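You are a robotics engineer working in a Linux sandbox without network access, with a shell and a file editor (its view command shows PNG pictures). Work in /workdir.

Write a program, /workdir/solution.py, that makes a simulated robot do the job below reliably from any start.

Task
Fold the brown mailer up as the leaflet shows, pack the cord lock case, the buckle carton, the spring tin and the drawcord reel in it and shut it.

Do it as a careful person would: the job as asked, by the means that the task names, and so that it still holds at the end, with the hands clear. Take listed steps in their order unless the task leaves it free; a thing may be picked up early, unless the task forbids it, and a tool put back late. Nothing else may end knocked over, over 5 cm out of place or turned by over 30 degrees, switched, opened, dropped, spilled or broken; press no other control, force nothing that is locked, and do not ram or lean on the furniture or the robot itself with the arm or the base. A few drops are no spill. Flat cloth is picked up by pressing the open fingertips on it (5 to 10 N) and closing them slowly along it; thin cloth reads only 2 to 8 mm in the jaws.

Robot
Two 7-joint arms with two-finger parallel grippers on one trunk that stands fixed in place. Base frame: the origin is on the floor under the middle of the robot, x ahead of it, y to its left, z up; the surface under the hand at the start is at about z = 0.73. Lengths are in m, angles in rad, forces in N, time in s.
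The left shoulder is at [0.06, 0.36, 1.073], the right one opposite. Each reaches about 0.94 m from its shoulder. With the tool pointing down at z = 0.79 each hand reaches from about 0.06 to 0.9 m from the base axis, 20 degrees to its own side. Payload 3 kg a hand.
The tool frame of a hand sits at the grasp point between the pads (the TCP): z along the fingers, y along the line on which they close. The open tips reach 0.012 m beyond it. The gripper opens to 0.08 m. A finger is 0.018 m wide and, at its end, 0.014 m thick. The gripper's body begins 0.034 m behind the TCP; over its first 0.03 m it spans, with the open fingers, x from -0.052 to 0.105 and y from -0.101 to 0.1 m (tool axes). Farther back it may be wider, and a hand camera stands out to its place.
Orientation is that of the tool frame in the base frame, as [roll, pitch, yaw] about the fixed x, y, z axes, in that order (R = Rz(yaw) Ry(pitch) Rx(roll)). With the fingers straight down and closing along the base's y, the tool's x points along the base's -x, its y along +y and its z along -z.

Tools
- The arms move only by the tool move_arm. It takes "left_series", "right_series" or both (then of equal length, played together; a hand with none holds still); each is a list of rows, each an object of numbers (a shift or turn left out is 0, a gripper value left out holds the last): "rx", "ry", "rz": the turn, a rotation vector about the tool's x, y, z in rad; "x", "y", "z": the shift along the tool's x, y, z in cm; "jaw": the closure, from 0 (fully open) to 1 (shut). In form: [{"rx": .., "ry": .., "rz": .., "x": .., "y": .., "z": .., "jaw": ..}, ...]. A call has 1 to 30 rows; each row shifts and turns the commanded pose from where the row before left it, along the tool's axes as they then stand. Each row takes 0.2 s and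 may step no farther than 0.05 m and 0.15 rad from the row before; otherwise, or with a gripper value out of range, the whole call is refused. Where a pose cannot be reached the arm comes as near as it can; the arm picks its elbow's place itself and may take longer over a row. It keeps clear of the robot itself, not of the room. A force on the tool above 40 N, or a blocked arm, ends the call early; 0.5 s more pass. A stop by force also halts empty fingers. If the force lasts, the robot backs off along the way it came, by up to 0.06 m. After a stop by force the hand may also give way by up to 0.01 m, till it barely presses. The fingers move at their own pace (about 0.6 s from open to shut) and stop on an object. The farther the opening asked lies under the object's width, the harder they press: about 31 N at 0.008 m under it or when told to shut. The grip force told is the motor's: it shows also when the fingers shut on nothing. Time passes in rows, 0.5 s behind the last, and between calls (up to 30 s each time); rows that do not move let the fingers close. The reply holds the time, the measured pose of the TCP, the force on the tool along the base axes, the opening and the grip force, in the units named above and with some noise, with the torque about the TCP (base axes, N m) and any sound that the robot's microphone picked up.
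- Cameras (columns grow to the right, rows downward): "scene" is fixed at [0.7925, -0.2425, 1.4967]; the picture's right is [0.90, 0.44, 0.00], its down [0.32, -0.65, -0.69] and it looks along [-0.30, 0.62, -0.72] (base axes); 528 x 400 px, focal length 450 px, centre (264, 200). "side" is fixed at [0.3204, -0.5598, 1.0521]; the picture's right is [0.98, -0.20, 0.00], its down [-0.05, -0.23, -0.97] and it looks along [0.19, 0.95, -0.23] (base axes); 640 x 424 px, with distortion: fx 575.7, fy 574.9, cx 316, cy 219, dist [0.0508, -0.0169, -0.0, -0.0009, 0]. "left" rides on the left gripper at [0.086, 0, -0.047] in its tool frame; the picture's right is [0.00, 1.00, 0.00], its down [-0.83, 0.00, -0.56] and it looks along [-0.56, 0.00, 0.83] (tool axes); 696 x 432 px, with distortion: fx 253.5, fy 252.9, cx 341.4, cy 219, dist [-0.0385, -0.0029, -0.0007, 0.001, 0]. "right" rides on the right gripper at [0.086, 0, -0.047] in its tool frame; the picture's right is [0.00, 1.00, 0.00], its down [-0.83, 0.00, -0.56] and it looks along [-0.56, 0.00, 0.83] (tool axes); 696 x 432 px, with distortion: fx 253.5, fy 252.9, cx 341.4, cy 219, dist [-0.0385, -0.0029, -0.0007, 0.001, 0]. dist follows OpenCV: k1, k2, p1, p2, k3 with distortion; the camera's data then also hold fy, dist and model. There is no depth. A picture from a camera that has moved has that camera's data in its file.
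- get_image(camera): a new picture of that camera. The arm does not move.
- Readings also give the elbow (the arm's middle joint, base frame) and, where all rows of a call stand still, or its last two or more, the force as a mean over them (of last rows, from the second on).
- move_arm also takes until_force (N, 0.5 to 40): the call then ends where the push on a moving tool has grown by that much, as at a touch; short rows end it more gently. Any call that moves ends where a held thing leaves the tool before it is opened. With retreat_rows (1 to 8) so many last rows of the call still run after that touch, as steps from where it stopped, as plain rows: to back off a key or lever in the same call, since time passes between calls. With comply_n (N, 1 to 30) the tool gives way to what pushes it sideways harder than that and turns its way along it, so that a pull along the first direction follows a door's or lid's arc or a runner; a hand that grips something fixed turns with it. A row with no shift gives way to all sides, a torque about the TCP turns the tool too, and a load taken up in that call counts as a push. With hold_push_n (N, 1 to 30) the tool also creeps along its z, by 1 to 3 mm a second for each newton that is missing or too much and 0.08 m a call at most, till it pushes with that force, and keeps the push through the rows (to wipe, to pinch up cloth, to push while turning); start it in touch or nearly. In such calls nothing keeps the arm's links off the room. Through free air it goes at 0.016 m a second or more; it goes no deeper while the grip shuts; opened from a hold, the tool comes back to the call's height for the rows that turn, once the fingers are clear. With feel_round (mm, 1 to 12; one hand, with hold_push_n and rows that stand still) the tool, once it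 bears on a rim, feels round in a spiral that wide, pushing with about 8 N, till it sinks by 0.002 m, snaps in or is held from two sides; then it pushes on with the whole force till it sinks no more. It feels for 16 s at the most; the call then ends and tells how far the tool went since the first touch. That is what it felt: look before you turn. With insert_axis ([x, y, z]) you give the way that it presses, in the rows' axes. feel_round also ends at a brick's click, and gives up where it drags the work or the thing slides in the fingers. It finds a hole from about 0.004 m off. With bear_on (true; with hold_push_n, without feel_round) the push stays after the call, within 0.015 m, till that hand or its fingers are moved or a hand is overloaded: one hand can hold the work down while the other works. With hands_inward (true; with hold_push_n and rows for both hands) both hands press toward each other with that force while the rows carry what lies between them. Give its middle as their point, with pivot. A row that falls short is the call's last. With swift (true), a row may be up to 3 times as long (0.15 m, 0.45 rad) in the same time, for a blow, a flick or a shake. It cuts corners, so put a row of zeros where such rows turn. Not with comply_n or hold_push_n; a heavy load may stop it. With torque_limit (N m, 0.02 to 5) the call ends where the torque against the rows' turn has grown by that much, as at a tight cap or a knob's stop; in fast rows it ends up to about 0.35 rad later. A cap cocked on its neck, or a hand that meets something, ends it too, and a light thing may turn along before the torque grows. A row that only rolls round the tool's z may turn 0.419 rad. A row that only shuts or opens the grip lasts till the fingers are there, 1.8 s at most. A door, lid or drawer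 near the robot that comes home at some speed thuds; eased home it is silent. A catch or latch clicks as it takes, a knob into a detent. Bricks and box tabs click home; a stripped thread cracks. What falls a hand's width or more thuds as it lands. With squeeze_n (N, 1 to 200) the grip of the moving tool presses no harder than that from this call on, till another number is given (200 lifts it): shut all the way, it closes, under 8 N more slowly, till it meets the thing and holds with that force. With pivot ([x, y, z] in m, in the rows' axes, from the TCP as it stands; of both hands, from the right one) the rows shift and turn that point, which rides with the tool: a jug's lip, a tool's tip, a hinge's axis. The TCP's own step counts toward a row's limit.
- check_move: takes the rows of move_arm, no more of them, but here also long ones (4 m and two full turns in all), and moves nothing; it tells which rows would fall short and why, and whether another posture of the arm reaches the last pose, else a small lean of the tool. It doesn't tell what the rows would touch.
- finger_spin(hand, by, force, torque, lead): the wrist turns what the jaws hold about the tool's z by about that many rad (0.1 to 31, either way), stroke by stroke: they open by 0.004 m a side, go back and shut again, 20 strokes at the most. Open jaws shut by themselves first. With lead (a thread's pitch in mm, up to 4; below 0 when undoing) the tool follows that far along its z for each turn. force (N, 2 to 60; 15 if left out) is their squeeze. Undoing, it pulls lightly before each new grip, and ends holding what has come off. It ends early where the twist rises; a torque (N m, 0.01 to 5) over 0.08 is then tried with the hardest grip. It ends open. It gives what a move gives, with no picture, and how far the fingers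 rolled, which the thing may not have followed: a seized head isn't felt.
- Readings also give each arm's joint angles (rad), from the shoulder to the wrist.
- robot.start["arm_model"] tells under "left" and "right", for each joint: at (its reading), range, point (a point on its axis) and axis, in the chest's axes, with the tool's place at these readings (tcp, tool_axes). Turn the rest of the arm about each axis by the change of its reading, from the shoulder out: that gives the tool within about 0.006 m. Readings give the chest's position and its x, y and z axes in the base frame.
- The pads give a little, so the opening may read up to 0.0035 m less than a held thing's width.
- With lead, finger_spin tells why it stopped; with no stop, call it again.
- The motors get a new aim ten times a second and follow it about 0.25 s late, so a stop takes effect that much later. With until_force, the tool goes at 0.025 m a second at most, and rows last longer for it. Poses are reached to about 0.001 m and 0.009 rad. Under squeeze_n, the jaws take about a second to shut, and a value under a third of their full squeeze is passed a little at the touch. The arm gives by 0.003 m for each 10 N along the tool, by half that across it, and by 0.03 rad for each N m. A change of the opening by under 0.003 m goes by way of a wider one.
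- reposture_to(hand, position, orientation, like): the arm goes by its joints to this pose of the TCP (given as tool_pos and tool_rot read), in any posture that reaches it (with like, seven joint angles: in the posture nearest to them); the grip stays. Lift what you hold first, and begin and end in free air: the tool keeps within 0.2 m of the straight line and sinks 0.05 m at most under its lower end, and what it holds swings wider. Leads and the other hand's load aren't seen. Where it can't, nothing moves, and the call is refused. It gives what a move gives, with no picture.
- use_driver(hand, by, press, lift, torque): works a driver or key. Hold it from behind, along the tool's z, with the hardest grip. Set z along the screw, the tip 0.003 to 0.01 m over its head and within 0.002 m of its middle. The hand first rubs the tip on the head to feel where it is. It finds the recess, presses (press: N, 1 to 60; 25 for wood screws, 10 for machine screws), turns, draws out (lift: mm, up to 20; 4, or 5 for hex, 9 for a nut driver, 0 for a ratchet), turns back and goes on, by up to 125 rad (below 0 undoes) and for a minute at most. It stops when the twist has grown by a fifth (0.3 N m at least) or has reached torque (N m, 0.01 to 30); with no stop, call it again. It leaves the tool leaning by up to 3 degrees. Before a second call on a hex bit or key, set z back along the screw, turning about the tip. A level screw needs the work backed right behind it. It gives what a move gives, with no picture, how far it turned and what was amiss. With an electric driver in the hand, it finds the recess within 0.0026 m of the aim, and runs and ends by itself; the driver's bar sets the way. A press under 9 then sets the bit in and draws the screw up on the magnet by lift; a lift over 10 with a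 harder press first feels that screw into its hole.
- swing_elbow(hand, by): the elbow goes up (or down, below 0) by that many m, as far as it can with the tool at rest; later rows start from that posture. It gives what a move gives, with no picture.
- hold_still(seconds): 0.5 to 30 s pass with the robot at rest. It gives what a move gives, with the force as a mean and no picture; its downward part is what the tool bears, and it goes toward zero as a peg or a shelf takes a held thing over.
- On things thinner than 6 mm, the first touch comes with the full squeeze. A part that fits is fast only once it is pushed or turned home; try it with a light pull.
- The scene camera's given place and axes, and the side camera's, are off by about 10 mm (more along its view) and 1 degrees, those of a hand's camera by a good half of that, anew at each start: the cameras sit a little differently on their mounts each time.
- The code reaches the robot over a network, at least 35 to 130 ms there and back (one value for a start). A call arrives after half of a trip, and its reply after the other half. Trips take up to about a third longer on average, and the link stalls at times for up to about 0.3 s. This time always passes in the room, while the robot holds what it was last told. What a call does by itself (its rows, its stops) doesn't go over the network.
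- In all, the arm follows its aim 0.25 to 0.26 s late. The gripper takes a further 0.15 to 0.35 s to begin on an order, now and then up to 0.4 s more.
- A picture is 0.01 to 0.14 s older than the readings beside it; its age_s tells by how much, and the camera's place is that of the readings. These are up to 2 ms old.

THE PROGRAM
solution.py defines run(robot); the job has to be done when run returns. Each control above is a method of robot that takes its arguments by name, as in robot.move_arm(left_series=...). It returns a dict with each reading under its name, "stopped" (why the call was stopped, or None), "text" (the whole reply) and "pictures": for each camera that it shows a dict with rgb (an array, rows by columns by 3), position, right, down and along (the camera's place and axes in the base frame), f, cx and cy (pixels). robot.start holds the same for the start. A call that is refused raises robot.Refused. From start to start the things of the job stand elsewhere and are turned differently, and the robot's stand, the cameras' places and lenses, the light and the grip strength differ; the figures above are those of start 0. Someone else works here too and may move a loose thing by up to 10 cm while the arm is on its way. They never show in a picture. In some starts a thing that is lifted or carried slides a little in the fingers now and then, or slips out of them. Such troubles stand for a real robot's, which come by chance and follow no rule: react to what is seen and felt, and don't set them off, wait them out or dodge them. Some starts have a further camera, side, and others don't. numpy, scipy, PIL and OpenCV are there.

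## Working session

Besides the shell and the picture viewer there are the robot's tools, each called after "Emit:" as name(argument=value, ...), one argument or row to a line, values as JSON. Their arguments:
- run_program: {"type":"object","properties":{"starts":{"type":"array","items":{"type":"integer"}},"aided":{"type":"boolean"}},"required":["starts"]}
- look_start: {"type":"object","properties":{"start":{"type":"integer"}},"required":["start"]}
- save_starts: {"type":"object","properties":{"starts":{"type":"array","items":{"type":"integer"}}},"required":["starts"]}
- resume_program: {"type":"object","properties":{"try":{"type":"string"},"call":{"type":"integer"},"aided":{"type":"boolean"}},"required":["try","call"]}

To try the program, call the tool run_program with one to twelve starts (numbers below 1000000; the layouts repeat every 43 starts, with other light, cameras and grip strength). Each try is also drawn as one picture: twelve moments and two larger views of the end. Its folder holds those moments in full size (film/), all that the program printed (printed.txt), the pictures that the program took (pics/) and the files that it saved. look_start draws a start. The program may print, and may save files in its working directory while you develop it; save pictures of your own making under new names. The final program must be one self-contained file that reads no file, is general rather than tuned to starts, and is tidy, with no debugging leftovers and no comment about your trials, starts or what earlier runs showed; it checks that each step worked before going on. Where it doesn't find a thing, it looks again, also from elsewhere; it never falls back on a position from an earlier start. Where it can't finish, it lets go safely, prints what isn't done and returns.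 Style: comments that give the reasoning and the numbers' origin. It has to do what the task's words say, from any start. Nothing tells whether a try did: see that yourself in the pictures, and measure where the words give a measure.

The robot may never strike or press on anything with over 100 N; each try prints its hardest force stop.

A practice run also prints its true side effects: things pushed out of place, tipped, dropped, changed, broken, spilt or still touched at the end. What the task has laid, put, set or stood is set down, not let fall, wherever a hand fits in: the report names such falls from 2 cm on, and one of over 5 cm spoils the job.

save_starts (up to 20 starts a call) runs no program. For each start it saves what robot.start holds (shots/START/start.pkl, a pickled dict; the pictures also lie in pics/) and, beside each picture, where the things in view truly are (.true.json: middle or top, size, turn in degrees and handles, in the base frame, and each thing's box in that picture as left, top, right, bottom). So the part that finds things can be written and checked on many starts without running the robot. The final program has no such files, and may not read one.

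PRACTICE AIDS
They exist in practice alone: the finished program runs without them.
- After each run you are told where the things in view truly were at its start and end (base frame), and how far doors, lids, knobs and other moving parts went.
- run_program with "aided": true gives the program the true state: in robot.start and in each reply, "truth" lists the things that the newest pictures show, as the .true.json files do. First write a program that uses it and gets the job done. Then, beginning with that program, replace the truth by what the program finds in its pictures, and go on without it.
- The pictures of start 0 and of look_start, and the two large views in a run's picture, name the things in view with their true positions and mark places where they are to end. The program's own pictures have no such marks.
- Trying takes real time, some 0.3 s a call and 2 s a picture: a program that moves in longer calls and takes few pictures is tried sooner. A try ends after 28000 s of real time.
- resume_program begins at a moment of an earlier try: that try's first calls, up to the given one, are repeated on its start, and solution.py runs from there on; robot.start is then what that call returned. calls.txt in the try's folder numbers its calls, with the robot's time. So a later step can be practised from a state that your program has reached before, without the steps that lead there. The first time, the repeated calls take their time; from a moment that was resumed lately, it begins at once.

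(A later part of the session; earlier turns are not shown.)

```bash
cd /workdir; cut -c1-230 runs/070_start56/dbg.txt | sed -n 1,70p
```

```text
[0] === 7 rolling in the right wall t=0 real 0
[1]    swing r cost 28.5 [-1.6  0.7  2.1  2.5 -0.7  1.1 -0.7] 
[2] LOOK r 0.99 err(1.4,0.9) -0.1 F65(-6) lfe73(+5) rfe73(+5)
[3]     approach:976 r [227 -28  92] e [-0.4 -1.2  0.4] F [-0.1 -0.2  0.2] w 0.1 | F=71? B=75 rO=42 rfe=68 rbe=72? lO=34? lfe=68? lbe=74 L=3 M(-0,-1,2) y1 t0 q [-1.15  0.79  1.13  2.62 -1.02  0.35 -0.72]
[4]     fold_right_flap:1888 r [227 -28  52] e [-0.3 -0.5 -0.4] F [-0.   0.6 -0.4] w 0.1 | F=71? B=75? rO=41 rfe=68 rbe=69 lO=34? lfe=68? lbe=74 L=3 M(-0,-1,2) y1 t0 q [-0.99  0.83  0.94  2.56 -1.14  0.27 -0.64]
[5]     fold_right_flap:1888 r [202 -28  52] e [ 0.1 -0.6 -0.5] F [-0.4 -0.1  0.3] w 0.1 | F=71? B=75? rO=41 rfe=68 rbe=69 lO=34? lfe=68? lbe=74 L=3 M(-0,-1,2) y1 t0 q [-0.91  0.82  0.92  2.54 -1.16  0.24 -0.57]
[6]     fold_right_flap:1888 r [192 -28  64] e [ 0.1 -0.4  0.4] F [-0.4 -0.2  0.5] w 0.1 | F=71? B=75? rO=41 rfe=68 rbe=69 lO=34? lfe=68? lbe=74 L=3 M(-0,-1,2) y1 t0 q [-0.97  0.87  0.98  2.55 -1.12  0.23 -0.64]
[7]     fold_right_flap:1888 r [181 -28  75] e [0.  0.4 0.4] F [-0.2 -0.1  0.1] w 0.1 | F=71? B=75? rO=45 rfe=68 rbe=71 lO=34? lfe=68? lbe=74 L=3 M(-0,-1,2) y1 t0 q [-1.02  0.94  1.01  2.56 -1.09  0.22 -0.7 ]
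[8]     fold_right_flap:1888 r [170 -28  85] e [-0.2  0.3  0.2] F [ 0.4 -0.8  0.1] w 0.1 | F=71? B=75? rO=52 rfe=69 rbe=75 lO=34? lfe=68? lbe=74 L=3 M(-0,-1,2) y1 t0 q [-1.02  0.96  1.04  2.56 -1.07  0.21 -0.69]
[9]     fold_right_flap:1888 r [157 -28  93] e [ 0.1 -0.1  0.3] F [-0.1  0.3 -0.1] w 0.1 | F=71? B=75? rO=59 rfe=74 rbe=79 lO=34? lfe=68? lbe=74 L=3 M(-0,-1,2) y1 t0 q [-1.    0.94  1.06  2.56 -1.06  0.21 -0.66]
[10]     fold_right_flap:1888 r [154 -25  93] e [0.5 0.1 0.6] F [-0.1 -0.4 -0.4] w 0.1 | F=71? B=75? rO=64 rfe=76 rbe=81 lO=34? lfe=68? lbe=74 L=3 M(-0,-1,2) y1 t1 q [-0.94  0.86  1.03  2.58 -0.86  0.13 -0.28]
[11]     fold_right_flap:1888 r [148 -25  94] e [ 0.8 -0.   0.2] F [ 0.  -0.5 -0.5] w 0.1 | F=71? B=75? rO=68 rfe=78 rbe=82 lO=34? lfe=68? lbe=74 L=3 M(-0,0,3) y1 t1 q [-0.89  0.8   1.03  2.6  -0.62  0.09  0.08]
[12]     fold_right_flap:1888 r [138 -28  97] e [-0.1 -0.3 -0.2] F [ 1.7 -0.4  0. ] w 0.1 | F=71? B=75? rO=73 rfe=81 rbe=84 lO=34? lfe=68? lbe=74 L=3 M(-0,0,3) y1 t1 q [-0.78  0.68  1.04  2.62 -0.35  0.06  0.47]
[13]     fold_right_flap:1888 r [127 -30  99] e [0.2 0.3 0.2] F [ 0.6 -0.5  0. ] w 0.1 | F=71? B=75? rO=80 rfe=85 rbe=86 rP=3 lO=34? lfe=68? lbe=74 L=3 M(-0,0,3) y1 t1 q [-0.62  0.54  1.    2.61 -0.15  0.08  0.77]
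[14]     fold_right_flap:1888 r [114 -34 103] e [ 0.9  0.2 -0.5] F [ 0.6 -1.2  0.5] w 0.1 | F=71? B=75? rO=87 rfe=88 rbe=89 rP=3 lO=34? lfe=68? lbe=74 L=3 M(-0,-1,3) y1 t1 q [-0.38  0.39  0.86  2.58 -0.07  0.16  1.11]
[15]     fold_right_flap:1888 r [107 -60  97] e [ 0.7 -0.3 -0.1] F [ 2.4 -0.3  0.4] w 55.6 | F=65 B=75? rO=93 rfe=97 rbe=106 rP=11 lO=34? lfe=68? lbe=74 L=3 rI=9 M(-2,-2,6) y0 t4 q [ 1.05  0.28 -0.31  2.72  0.17 -0.18  1.57]
[16]     fold_right_flap:1888 r [ 99 -67  92] e [0.4 0.2 0.9] F [ 1.7 -0.5  0.3] w 66.0 | F=65 B=75? rO=93 rfe=96 rbe=103 rP=10 lO=34? lfe=68? lbe=74 L=3 rI=8 M(-2,-2,5) y0 t4 q [ 1.85  0.53 -0.88  2.65  0.58 -0.03  1.77]
[17]     fold_right_flap:1889 l [-74  52 153] e [-0.6  1.6  5.3] F [-2.3  2.9 12.2] w 2.9 | F=65 B=75? rO=91 rfe=92 rbe=96 rP=12 lO=34? lfe=68? lbe=74? L=7 rI=10 M(2,-4,2) y0 t0 q [ 1.03  0.34 -0.7   2.31  1.49  0.92  0.76]
[18]     fold_right_flap:1890 r [ 89 -69  82] e [ 0.5 -0.2  0.6] F [3.3 0.2 2.2] w 66.1 | F=65 B=75? rO=90 rfe=93 rbe=90 rP=32 lO=34? lfe=68? lbe=77 L=7 rI=13 M(-2,-1,1) y1 t0 q [ 1.83  0.57 -0.82  2.61  0.67 -0.04  1.72]
[19]     fold_right_flap:1890 r [ 81 -67  73] e [ 0.5 -0.6  1.1] F [ 2.9 -0.3  2. ] w 66.0 | F=65 B=75? rO=90 rfe=98 rbe=90 rP=54 lO=34? lfe=68? lbe=77 L=7 rI=12 M(-2,-1,1) y1 t0 q [ 1.8   0.6  -0.78  2.58  0.67 -0.04  1.73]
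[20]     fold_right_flap:1890 r [ 81 -51  73] e [ 0.  -0.8  1.1] F [ 1.4 -1.9  2. ] w 66.1 | F=68 B=75? rO=90 rfe=99 rbe=90 rP=56 lO=34? lfe=68? lbe=77? L=6 rI=11 M(-2,-1,1) y1 t0 q [ 1.74  0.61 -0.77  2.55  0.66 -0.03  1.71]
[21]     fold_right_flap:1890 r [ 81 -31  73] e [ 1.9 -1.2  1. ] F [ 2.4 -5.1  2.5] w 66.7 | F=85 B=75? rO=90 rfe=90 rbe=90 rP=57 lO=34? lfe=68? lbe=77? L=6 rI=9 M(-1,1,2) y2 t0 q [ 1.68  0.62 -0.75  2.51  0.64 -0.02  1.68]
[22]     fold_right_flap:1892 r [ 77 -32  69] e [ 0.6 -0.5  0.7] F [ 1.  -0.3  0.7] w 64.1 | F=86 B=75? rO=90 rfe=90 rbe=90 rP=73 lO=34? lfe=68? lbe=77? L=6 rI=9 M(-1,1,2) y2 t0 q [ 1.54  0.56 -0.66  2.5   0.55 -0.    1.52]
[23]     fold_right_flap:1892 r [ 75 -34  64] e [ 1.  -0.6  1. ] F [ 0.7  0.3 -0.1] w 60.4 | F=84 B=75? rO=90 rfe=90 rbe=90 rP=87 lO=34? lfe=68? lbe=77? L=6 rI=9 M(-1,1,1) y2 t0 q [ 1.45  0.52 -0.61  2.47  0.45  0.1   1.37]
[24]     fold_right_flap:1892 r [ 74 -35  57] e [ 0.2 -0.   2.6] F [2.1 0.9 5.5] w 56.3 | F=84 B=75? rO=90 rfe=90 rbe=90 rP=93 lO=34? lfe=68? lbe=77? L=5 rI=18 M(-1,1,1) y2 t0 q [ 1.32  0.49 -0.53  2.42  0.41  0.24  1.22]
[25]     fold_right_flap:1893 r [ 73 -42  54] e [-0.3 -0.7  0.8] F [-0.3  1.   1.8] w 53.9 | F=85 B=75? rO=90 rfe=90 rbe=90 rP=94 lO=34? lfe=68? lbe=77? L=5 rI=22 M(-1,1,1) y2 t0 q [ 1.08  0.45 -0.33  2.38  0.41  0.36  0.83]
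[26]     fold_right_flap:1893 r [ 72 -45  54] e [ 0.5 -0.7  1.2] F [-0.8  0.7  2.8] w 52.2 | F=85 B=75? rO=90 rfe=90 rbe=90 rP=94 lO=34? lfe=68? lbe=77? L=5 rI=20 M(-1,1,1) y2 t0 q [ 1.02  0.43 -0.27  2.4   0.35  0.35  0.61]
[27]     fold_right_flap:1893 r [ 73 -40  52] e [-0.7 -0.3  0.8] F [-0.2  0.5  0.8] w 50.4 | F=85 B=75? rO=90 rfe=90 rbe=90 rP=96 lO=34? lfe=68? lbe=77? L=5 rI=21 M(-0,1,1) y2 t0 q [ 0.98  0.44 -0.24  2.38  0.3   0.34  0.47]
[28]     fold_right_flap:1893 r [ 72 -22  47] e [-0.3 -0.6  1.3] F [-1.7 -0.6  1. ] w 50.7 | F=85 B=75? rO=90 rfe=90 rbe=90 rP=97 lO=34? lfe=68? lbe=77? L=5 rI=24 M(-0,1,1) y2 t0 q [ 0.95  0.48 -0.24  2.33  0.3   0.36  0.45]
[29]     seat_wall:2269 r [ 82 -22  34] e [ 0.3 -0.5  0.8] F [-1.5 -1.5  2.5] w 30.2 | F=86 B=75? rO=90 rfe=90 rbe=90 rP=98 lO=34? lfe=68? lbe=77? L=5 rI=56 M(-0,1,1) y2 t0 q [ 0.91  0.5  -0.21  2.34  0.33  0.32  0.41]
[30]     seat_wall:2270 r [ 80 -22  92] e [ 0.7 -0.5 -0.1] F [-0.4  0.5 -0.4] w 60.1 | F=71 B=75? rO=50 rfe=72 rbe=84 rP=56 lO=34? lfe=68? lbe=77? L=5 rI=26 M(-0,1,1) y2 t0 q [ 0.98  0.35 -0.3   2.37  0.23  0.44  0.49]
rolling in the right wall: INJECTED curl
[31]     release:992 l [-116   51  210] e [ 1.5 -0.6 -0.1] F [ 0.6  0.3 -1. ] w 49.5 | F=71 B=75? rO=49 rfe=71 rbe=76 rP=56 lO=34? lfe=68? lbe=77? rI=26 M(2,-5,1) y3 t0 q [ 1.05  0.16 -0.81  2.37  1.28  0.91  0.87]
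[32]     let_go:1001 l [-116   51  289] e [ 0.2 -0.5  0.6] F [-0.7 -0.7 -0.3] w 49.5 | F=71 B=77 rO=49 rfe=71 rbe=76 rP=56 lO=34? lfe=68? lbe=77? rI=26 M(2,-5,1) y3 t0 q [ 1.07 -0.03 -0.64  2.23 -0.02  0.93  2.01]
[33]     release:992 r [ 80 -22 167] e [-0.2 -0.5 -0.3] F [0.1 0.3 0.4] w 74.1 | F=71 B=77? rO=49 rfe=71 rbe=76 rP=56 lO=34? lfe=68? lbe=77? rI=26 M(-2,-2,1) y4 t0 q [ 1.02  0.17 -0.36  2.38  0.09  0.61  0.59]
[34]     let_go:1001 r [ 80 -22 289] e [ 0.9 -0.9 -1.2] F [ 0.1  0.3 -0.1] w 74.1 | F=71? B=77? rO=49? rfe=71 rbe=76? rP=56 lO=34? lfe=68? lbe=74 rI=26 M(-2,-2,1) y4 t0 q [ 1.01 -0.07 -0.35  2.29 -0.04  0.92  0.68]
[35]    swing r cost 0.2 [-0.1 -1.   0.   2.8  0.   1.4 -0.1] 
[36]    swing l cost 0.8 [ 0.4 -0.3 -0.1  2.5 -0.   1.  -1.2] 
[37]    swing r cost 0.4 [ 0.5 -0.2 -0.1  2.4 -0.   1.  -1.1] 
[39] LOOK lr 1.00 err(0.1,0.4) 0.1 F72(+1) R0(+0) B78(+1) L1(-1) lfe73(+5) lO36(+1) rO49(-0) rP26(-30) rI59(+33)
[40]    swing l cost 3.3 [ 1.7  0.2 -1.4  2.1  0.3  1.   1.9] 
[41] LOOK l 0.99 err(-1.9,0.9) 0.5 lfe73(+5) rP26(-30) rI59(+33)
[42]     approach:976 l [-123   96  204] e [ 0.6 -0.6  0.2] F [ 0.7 -1.7  0.5] w 59.8 | F=71? B=77 rO=49? rfe=71? rbe=76? rP=56? lO=35 lfe=68 lbe=74 rI=26? M(2,-1,1) y-0 t0 q [ 1.05  0.37 -0.93  2.2   1.27  1.19  1.06]
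[43]     pinch:1459 l [-74  87 156] e [ 0.5 -0.3  0.2] F [-0.3 -0.6  0.6] w 59.8 | F=71? B=77 rO=49? rfe=71? rbe=76? rP=56? lO=35 lfe=68 lbe=74 rI=26? M(2,-1,1) y-0 t0 q [ 1.07  0.5  -0.83  2.17  1.43  1.16  1.02]
[44]     pinch:1460 l [-74  87 156] e [ 0.5 -0.4  0.4] F [ 0.5 -0.7  0.4] w 2.9 | F=71? B=77 rO=49? rfe=71? rbe=76? rP=56? lO=35 lfe=68 lbe=74 rI=26? M(2,-2,2) y-0 t0 q [ 1.06  0.5  -0.83  2.17  1.43  1.16  1.02]
[45]     hold_lid:1623 l [-74  87 158] e [-0.3 -0.2  0. ] F [-0.2 -0.6 -0.4] w 2.9 | F=71? B=77 rO=49? rfe=71? rbe=76? rP=56? lO=35 lfe=68 lbe=74 rI=26? M(2,-0,3) y0 t1 q [ 1.02  0.55 -0.81  2.09  1.39  1.22  1.02]
[46]     hold_lid:1625 l [-74  87 152] e [-0.2  0.8  4. ] F [-1.4  1.8  9.2] w 2.9 | F=71? B=77 rO=49? rfe=71? rbe=76? rP=56? lO=35 lfe=68 lbe=74 rI=26? M(2,-0,2) y0 t0 q [ 1.02  0.56 -0.81  2.08  1.4   1.22  1.01]
[47]     hold_lid:1626 l [-74  77 153] e [0.2 1.4 3.8] F [0.1 2.9 9.4] w 2.9 | F=71? B=79 rO=49? rfe=71? rbe=76? rP=56? lO=35 lfe=68 lbe=74 L=3 rI=26? M(2,-1,2) y0 t0 q [ 1.05  0.51 -0.81  2.13  1.41  1.16  0.96]
[48]    swing r cost 4.4 [ 0.4  0.   0.2  2.1 -0.   1.   0.7] 
[49] LOOK r 0.95 err(0.5,0.5) 0.2 lfe73(+5) rO52(+3) rP23(-33) rI54(+28)
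[50]     approach:976 r [ 50  -5 122] e [ 0.  -0.9  0.3] F [ 0.9 -0.1 -0.3] w 0.1 | F=71 B=80? rO=45 rfe=68 rbe=76 rP=56 lO=35? lfe=68? lbe=74? rI=26 M(-1,-1,2) y-0 t0 q [ 0.47  0.34  0.19  2.25 -0.12  0.56  0.75]
[51]     unroll_right_flap:1871 r [50 -5 64] e [-0.1 -0.1 -0.3] F [ 0.4 -1.3  0.7] w 0.1 | F=71 B=80 rO=45 rfe=68 rbe=76 rP=56 lO=35? lfe=68? lbe=74? rI=26 M(-1,-1,2) y-0 t0 q [ 0.5   0.48  0.15  2.23 -0.17  0.44  0.79]
[52]     unroll_right_flap:1871 r [120  -5  64] e [-0.3 -0.3  0.3] F [0.8 0.5 0.6] w 0.1 | F=71? B=80? rO=32 rfe=68 rbe=69 rP=39 lO=35? lfe=68? lbe=74 rI=18 M(-1,-1,2) y-0 t0 q [ 0.39  0.41  0.15  2.37 -0.16  0.37  0.67]
[53]     unroll_right_flap:1871 r [145  -5  50] e [-0.8 -0.2 -0.2] F [-1.7 -0.9 -0.4] w 0.1 | F=71? B=80? rO=16 rfe=68 rbe=69 rP=29 lO=35? lfe=68? lbe=74 L=3 rI=15 M(-1,-1,3) y1 t1 q [ 0.19  0.44  0.27  2.4  -0.35  0.34 -0.02]
[54]     unroll_right_flap:1871 r [175  -5  34] e [-0.1  0.2  0.1] F [-0.  -0.1  0.5] w 0.1 | F=71? B=80? rfe=68 rbe=69 rP=21 lO=35? lfe=68? lbe=74? L=3 rI=11 M(0,-1,1) y1 t0 q [ 0.01  0.49  0.36  2.41 -0.58  0.31 -0.69]
[55]     unroll_right_flap:1871 r [194  -5  19] e [-0.7 -0.3  0.7] F [-1.   0.4  0.3] w 0.1 | F=71? B=80? rfe=68 rbe=69 lO=35? lfe=68? lbe=74 L=3 rI=8 M(0,-1,2) y1 t0 q [ 0.01  0.52  0.31  2.42 -0.62  0.27 -0.69]
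[56] STOP stopped in row 1 (right hand): the force on the tool passed its limit at 40 N (the readings are from after the stop); the commanded pose is now the me
[57]     after_stop:740 l [-74  77 153] e [0.1 1.4 3.7] F [1.2 0.8 9.8] w 2.9 | F=71? B=80? rfe=68 rbe=69 rP=-9 lO=35? lfe=68? lbe=74 L=3 rI=9 M(3,-1,2) y1 t0 q [ 1.05  0.51 -0.81  2.14  1.42  1.16  0.96]
[58]     after_stop:741 r [196  -5  13] e [-0.5 -0.6  2.2] F [-0.3 -3.6  7.5] w 0.1 | F=71? B=80? rfe=68 rbe=69 rP=-9 lO=35? lfe=68? lbe=74 L=3 rI=9 M(0,-1,2) y1 t0 q [ 0.01  0.53  0.3   2.42 -0.63  0.26 -0.68]
[58]     unroll_right_flap:1871 r [196  -5  13] e [-0.5 -0.6  2.2] F [-0.3 -3.6  7.5] w 0.1 | F=71? B=80? rfe=68 rbe=69 rP=-9 lO=35? lfe=68? lbe=74 L=3 rI=9 M(0,-1,2) y1 t0 q [ 0.01  0.53  0.3   2.42 -0.63  0.26 -0.68]
[60]     unroll_right_flap:1874 r [221  -5  43] e [-0.3 -0.2 -0.6] F [-0.4 -0.1  0.2] w 0.1 | F=71? B=80? rO=4 rfe=68 rbe=69 lO=35? lfe=68? lbe=74 L=3 rI=16 M(1,-2,2) y-0 t0 q [-0.1   0.44  0.37  2.48 -0.57  0.29 -0.79]
[61]     unroll_right_flap:1875 r [221  -5 298] e [-0.2  0.5 -1.1] F [ 0.   0.4 -1.1] w 0.1 | F=71? B=78 rO=4? rfe=68? rbe=69? lO=35 lfe=68 lbe=74 L=4 rI=16? M(1,-2,2) y-0 t0 q [-0.3  -0.28  0.65  2.44  0.2   0.94 -1.36]
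[62]    swing r cost 23.2 [-1.6  0.7  2.1  2.5 -0.7  1.1 -0.7] 
[63] LOOK r 1.00 err(-0.1,1.1) 0.0 lfe73(+5) rbe73(+4) rfe73(+5) rO13(+8) rP12(+11) rI11(-5)
[64]     approach:976 r [244 -28  58] e [ 0.6  0.  -0.1] F [-1.7  0.5  0.7] w 0.1 | F=71? B=78 rO=12 rfe=68 rbe=69? rP=6 lO=35? lfe=68? lbe=74 L=4 rI=18 M(0,-1,2) y-0 t0 q [-0.97  0.72  0.99  2.54 -1.15  0.41 -0.56]
[65]     fold_right_flap:1888 r [244 -28  18] e [ 1.4 -0.2  2.5] F [ 2.6 -1.4  9.9] w 0.1 | F=71? B=78? rO=12 rfe=68 rbe=69? rP=6 lO=35? lfe=68? lbe=74 L=4 rI=18 M(0,-1,2) y-0 t0 q [-0.85  0.79  0.84  2.48 -1.31  0.36 -0.45]
[66]     fold_right_flap:1888 r [219 -28  18] e [ 1.1 -0.3  0.1] F [ 0.4 -0.4 -1.1] w 0.1 | F=71? B=78? rO=12 rfe=68 rbe=69 rP=6 lO=35? lfe=68? lbe=74 L=4 rI=18 M(0,-1,2) y-0 t0 q [-0.78  0.81  0.84  2.46 -1.31  0.37 -0.39]
[67]     fold_right_flap:1888 r [209 -28  40] e [-0.3  0.3  0.3] F [ 0.   0.1 -0.3] w 0.1 | F=71? B=78? rO=13 rfe=68 rbe=69 rP=6 lO=35? lfe=68? lbe=74 L=4 rI=18 M(0,-1,2) y-0 t0 q [-0.89  0.83  0.92  2.5  -1.23  0.32 -0.51]
[68]     fold_right_flap:1888 r [195 -28  61] e [-0.2 -0.2  0.6] F [ 0.8  0.5 -0.4] w 0.1 | F=71? B=78? rO=21 rfe=68 rbe=69 rP=11 lO=35? lfe=68? lbe=74 L=4 rI=20 M(0,-1,2) y-0 t0 q [-0.99  0.9   0.99  2.52 -1.15  0.29 -0.61]
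[69]     fold_right_flap:1888 r [177 -28  79] e [-1.3 -0.8  0.3] F [ 0.5 -0.2  0.1] w 0.1 | F=71? B=78? rO=32 rfe=68 rbe=69 rP=16 lO=35? lfe=68? lbe=74? L=4 rI=22 M(0,-1,2) y-0 t0 q [-1.05  1.    1.04  2.54 -1.11  0.26 -0.7 ]
```

```bash
cd /workdir; sed -n 60,181p src/a_geo.py; cut -c1-200 runs/070_start56/dbg.txt | sed -n 70,90p
```

```text
def lean(toward, angle):
    """Tips the top of the hand toward a level direction."""
    return rot(np.cross(Z, toward), angle)


def upright(R):
    """R, turned the shortest way till the fingers point down, but by 45 degrees at most."""
    axis = np.cross(R[:, 2], -Z)
    size = np.linalg.norm(axis)
    return R if size < 1e-6 else rot(axis, min(45, np.degrees(np.arctan2(size, -R[2, 2])))) @ R


def between(a, b, step, turn, least=1):
    """Evenly spaced poses after a, up to b, at most step mm and turn rad apart."""
    (p, R), (q, Q) = a[:2], b[:2]
    spin = Rotation.from_matrix(R.T @ Q).as_rotvec()
    n = max(least, int(np.ceil(max(np.linalg.norm(q - p) / step, np.linalg.norm(spin) / turn) - 1e-6)))
    return [(p + (q - p) * i / n, R @ Rotation.from_rotvec(spin * i / n).as_matrix()) for i in range(1, n + 1)]


def moved(waypoint, x=0, y=0, z=0):
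    return (waypoint[0] + vec(x, y, z), *waypoint[1:])


def backed_off(waypoint):
    """60 mm back along the fingers, and a little higher."""
    p, R = waypoint[:2]
    return p + 10 * Z - 60 * R[:, 2], R


def on_side(side, way):
    """Waypoints written for the mailer's right side (+1), mirrored for its left (-1)."""
    S = np.diag([side, 1.0, 1.0])
    return [(S @ w[0], S @ w[1] @ np.diag([1.0, side, 1.0]), *w[2:]) for w in way]


def touching(point, R, spot, opening=None):
    """The waypoint at which the hand's own `spot` (tool axes) lies at `point`."""
    return point - R @ vec(*spot), R, opening


def gap(balls, others):
    """The least distance to the other balls, for each set of balls; balls are (centres, radii)."""
    (centres, radii), (places, sizes) = balls, others
    places = places.reshape(-1, 3)
    squares = (centres ** 2).sum(2)[:, :, None] + (places ** 2).sum(1) - 2 * centres @ places.T
    return (np.sqrt(np.maximum(squares, 0)) - radii[:, None] - np.resize(sizes, len(places))).min((1, 2))


# ---------------------------------------------------------------- the mailer
# Mailer frame: origin under the middle of the base, x along the base's long side,
# y toward the lid. The outline was measured in pictures of the flat blank; the card
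# is 3 mm thick and its creases lie in its middle plane.

HALF_CARD = 1.5


def both_halves(half):
    return half + [(-x, y) for x, y in reversed(half)]


def panel_table():
    """name: (panel it hangs on, way out from its crease, crease's distance, flat outline)."""
    panels = {
        'base': (None, -Y, -55.5, both_halves([(93.4, -55.5), (93.4, 55.5)])),
        'front': ('base', -Y, 55.5, both_halves([(0, -102.5), (8, -106), (11, -113), (90, -113), (90, -55.5)])),
        'back': ('base', Y, 55.5, both_halves([(90, 55.5), (90, 113.5)])),
        'lid': ('back', Y, 113.5, both_halves([(82, 113.5), (82, 221.1)])),
        'tuck': ('lid', Y, 221.1, both_halves([(76.7, 221.1), (76.7, 253), (73, 263), (65, 270.5), (55, 272.5)])),
    }
    ear = [(90, 58.5), (140, 58.5), (140, 96), (116, 110), (90, 110.7)]
    inner = [(158.1, 52.3), (213, 49.7), (213, 42), (216, 37), (216, 21), (213, 15)]
    wing = [(82, 115), (100, 124), (110, 133), (120, 146), (130, 163), (130, 197.5), (82, 214.7)]
    for name, s in (('left', -1), ('right', 1)):
        for part, parent, crease, outline in (
                ('front ear', 'front', 90, [(x, -y) for x, y in ear]),
                ('back ear', 'back', 90, ear),
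                ('outer wall', 'base', 93.4, [(93.4, -56.5), (151.3, -56.5), (151.3, 56.5), (93.4, 56.5)]),
                ('wall top', name + ' outer wall', 151.3, [(151.3, -53), (158.1, -53), (158.1, 53), (151.3, 53)]),
                ('inner wall', name + ' wall top', 158.1, inner + [(x, -y) for x, y in reversed(inner)]),
                ('wing', 'lid', 82, wing)):
            panels[f'{name} {part}'] = (parent, s * X, crease, [(s * x, y) for x, y in outline])
    return panels


PANELS = panel_table()


def placed(state):
    """Each panel's rotation and shift from the flat blank to the base frame.

    A state holds the mailer's 'x', 'y' and 'yaw', and the angle of each crease that is bent.
    The base's own angle is how far the lid's weight has rocked it back, about the back crease.
    """
    frames = {None: (rot(Z, state['yaw']), vec(state['x'], state['y'], TABLE))}
    for name, (parent, out, crease, _) in PANELS.items():
        R, t = frames[parent]
        if state.get(name):
            bend, hinge = rot(np.cross(out, Z), state[name]), crease * out + HALF_CARD * Z
            R, t = R @ bend, t + R @ (hinge - bend @ hinge)
        frames[name] = R, t
    del frames[None]
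    return frames


def panel_points(spacing=None):
    """Each panel's corners, or points along its edges, on both faces of the card."""
    points = {}
    for name, (*_, outline) in PANELS.items():
        a = np.array(outline, float)
        if spacing:
            edges = zip(a, np.roll(a, -1, 0))
            a = np.array([p + (q - p) * (i + 0.5) / n for p, q in edges
                          for n in [int(np.linalg.norm(q - p) / spacing)] for i in range(n)])
        points[name] = np.vstack([np.c_[a, np.full(len(a), z)] for z in (0, 2 * HALF_CARD)])
    return points


def in_room(points, state):
    """Points given for each panel, as one array in the base frame."""
    return np.vstack([points[name] @ R.T + t for name, (R, t) in placed(state).items()])
[69]     fold_right_flap:1888 r [177 -28  79] e [-1.3 -0.8  0.3] F [ 0.5 -0.2  0.1] w 0.1 | F=71? B=78? rO=32 rfe=68 rbe=69 rP=16 lO=35? lfe=68? lbe=74? L=4 rI=22 M(0,-1,2) y-0 t0 q [-1.05  1.    1.04
[70]     fold_right_flap:1888 r [157 -28  93] e [ 0.6 -0.3  0.2] F [-0.2 -0.4 -0.1] w 0.1 | F=71? B=78? rO=37 rfe=68 rbe=70 rP=27 lO=35? lfe=68? lbe=74 L=4 rI=27 M(0,-1,2) y-0 t0 q [-1.03  0.99  1.07 
[71]     fold_right_flap:1888 r [154 -25  93] e [ 0.7 -0.1 -0.3] F [ 1.4 -0.8  0.4] w 0.1 | F=71? B=78? rO=38 rfe=68 rbe=71 rP=31 lO=35? lfe=68? lbe=74 L=4 rI=29 M(0,-1,2) y-0 t0 q [-0.96  0.91  1.04 
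[72]     fold_right_flap:1888 r [148 -25  94] e [ 0.5  0.1 -0. ] F [ 1.4 -0.1  0. ] w 0.1 | F=71? B=78? rO=40 rfe=68 rbe=72 rP=34 lO=35? lfe=68? lbe=74 L=4 rI=31 M(0,-1,2) y1 t0 q [-0.9   0.83  1.03  
[73]     fold_right_flap:1888 r [138 -28  97] e [ 0.5 -0.1  0.6] F [ 1.3 -0.6 -0.6] w 0.1 | F=71? B=78? rO=43 rfe=68 rbe=73 rP=38 lO=35? lfe=68? lbe=74 L=4 rI=32 M(0,-1,2) y1 t0 q [-0.8   0.71  1.03  
[74]     fold_right_flap:1888 r [127 -30  99] e [ 0.5 -1.   0.8] F [ 0.1 -0.3 -0.1] w 0.1 | F=71? B=78? rO=48 rfe=69 rbe=75 rP=41 lO=35? lfe=68? lbe=74 L=4 rI=34 M(0,-1,2) y-0 t0 q [-0.64  0.56  1.   
[75]     fold_right_flap:1888 r [114 -34 103] e [ 0.3 -0.6  0.6] F [ 0.7 -0.   0. ] w 0.1 | F=71? B=78? rO=52 rfe=71 rbe=77 rP=43 lO=35? lfe=68? lbe=74 L=4 rI=34 M(0,-2,2) y-0 t0 q [-0.41  0.41  0.87 
[76]     fold_right_flap:1888 r [107 -60  97] e [ 0.5 -0.1  0.6] F [-0.5 -0.7  0.4] w 55.6 | F=66 B=78? rO=24 rfe=68 rbe=69 rP=18 lO=35? lfe=68? lbe=74 L=4 rI=24 M(0,-2,2) y-0 t0 q [ 1.05  0.28 -0.34 
[77]     fold_right_flap:1888 r [ 99 -67  92] e [1.4 0.5 0.4] F [ 1.  -0.1  0. ] w 65.9 | F=66 B=78? rO=24 rfe=68 rbe=69 rP=18 lO=35? lfe=68? lbe=74 L=4 rI=24 M(0,-2,2) y-0 t0 q [ 1.8   0.52 -0.87  2.
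[78]     fold_right_flap:1889 l [-74  52 153] e [0.2 2.2 6.1] F [ 1.   0.7 15.5] w 2.9 | F=66 B=78? rO=20 rfe=68 rbe=68 rP=18 lO=35? lfe=68? lbe=74? L=7 rI=24 M(2,-3,2) y0 t0 q [ 1.13  0.39 -0.81  2.2
[79]     fold_right_flap:1890 r [ 89 -69  82] e [ 0.3 -0.4 -0.4] F [ 0.2 -0.  -0.7] w 65.9 | F=66 B=78? rO=19 rfe=68 rbe=68 rP=18 lO=35? lfe=68? lbe=74? L=6 rI=24 M(-1,-2,2) y-0 t0 q [ 1.78  0.56 -0.8
[80]     fold_right_flap:1890 r [ 81 -67  73] e [ 0.7 -0.   0.8] F [ 0.5 -0.   0.2] w 65.9 | F=66 B=78? rO=19 rfe=68 rbe=68 rP=18 lO=35? lfe=68? lbe=74? L=6 rI=24 M(-1,-2,2) y-0 t0 q [ 1.75  0.59 -0.7
[81]     fold_right_flap:1890 r [ 81 -51  73] e [ 0.4 -0.5  0.3] F [-0.  -0.8 -0.5] w 65.9 | F=70 B=78? rO=19 rfe=68 rbe=68 rP=18 lO=35? lfe=68? lbe=74? L=6 rI=24 M(-1,-2,2) y-0 t0 q [ 1.7   0.6  -0.7
[82]     fold_right_flap:1890 r [ 81 -31  73] e [ 1.5 -1.6  0.9] F [ 1.5 -2.9  1.1] w 65.8 | F=86 B=78? rO=18 rfe=68 rbe=68 rP=18 lO=35? lfe=68? lbe=74? L=6 rI=24 M(0,-0,2) y2 t0 q [ 1.64  0.61 -0.74 
[83]     fold_right_flap:1892 r [ 77 -32  69] e [ 0.5 -1.4  0.2] F [ 0.6 -1.8  0.3] w 64.1 | F=86 B=78? rO=17 rfe=67 rbe=68 rP=17 lO=35? lfe=68? lbe=74? L=6 rI=24 M(0,-0,2) y2 t0 q [ 1.51  0.55 -0.65 
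[84]     fold_right_flap:1892 r [ 75 -34  64] e [ 0.5 -0.7  0.6] F [-0.8 -1.5 -0.4] w 60.6 | F=86 B=78? rO=16 rfe=67 rbe=68 rP=17 lO=35? lfe=68? lbe=74? L=6 rI=24 M(0,-0,2) y1 t0 q [ 1.42  0.52 -0.6  
[85]     fold_right_flap:1892 r [ 74 -35  57] e [ 0.6 -0.5  0.7] F [ 1.5 -0.6  0.1] w 56.4 | F=76 B=78? rO=16 rfe=97 rbe=68 rP=17 lO=35? lfe=68? lbe=74? L=6 rI=24 M(-2,-1,2) y-0 t0 q [ 1.27  0.49 -0.4
[86]     fold_right_flap:1893 r [ 73 -42  54] e [ 0.1 -0.5  0.2] F [ 0.8 -0.3  0.7] w 54.5 | F=71 B=78? rO=16 rfe=76 rbe=68 rP=17 lO=35? lfe=68? lbe=74? L=6 rI=24 M(-2,-1,2) y-0 t0 q [ 1.03  0.45 -0.3
[87]     fold_right_flap:1893 r [ 72 -45  54] e [ 0.6 -0.3  0.4] F [ 1.2 -0.6  1. ] w 52.5 | F=71 B=78? rO=16 rfe=73 rbe=68 rP=17 lO=35? lfe=68? lbe=74? L=6 rI=24 M(-2,-1,2) y-0 t0 q [ 0.98  0.44 -0.2
[88]     fold_right_flap:1893 r [ 73 -40  52] e [ 0.2 -0.7  0.2] F [ 0.3 -0.3 -0.8] w 50.5 | F=71 B=78? rO=16 rfe=79 rbe=68 rP=17 lO=35? lfe=68? lbe=74? L=6 rI=24 M(-2,-1,2) y-0 t0 q [ 0.92  0.45 -0.2
[89]     fold_right_flap:1893 r [ 72 -22  47] e [ 0.5 -0.9  0.5] F [ 0.2 -1.   0.1] w 50.5 | F=71 B=78? rO=16 rfe=81 rbe=68 rP=17 lO=35? lfe=68? lbe=74? L=6 rI=24 M(-2,-1,2) y-0 t0 q [ 0.89  0.48 -0.2
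```

```bash
cd /workdir; ls runs/070_start56 runs/070_start56/pics | tail -30; cat dev/ed.py
```

```text
runs/070_start56:
calls.txt
dbg.txt
film
film.png
log.pkl
pics
printed.txt
solution.py

runs/070_start56/pics:
202_right.json
202_right.png
204_right.json
204_right.png
242_left.json
242_left.png
243_right.json
243_right.png
246_left.json
246_left.png
254_right.json
254_right.png
269_right.json
269_right.png
def sub(f,a,b):
    f='/workdir/'+f; s=open(f).read(); assert s.count(a)==1,(f,a,s.count(a)); open(f,'w').write(s.replace(a,b))
def between(f,a,b,new):
    f='/workdir/'+f; s=open(f).read(); assert s.count(a)==1,(f,a,s.count(a)); i=s.index(a); j=s.index(b,i) if b else len(s); open(f,'w').write(s[:i]+new+s[j:])
```

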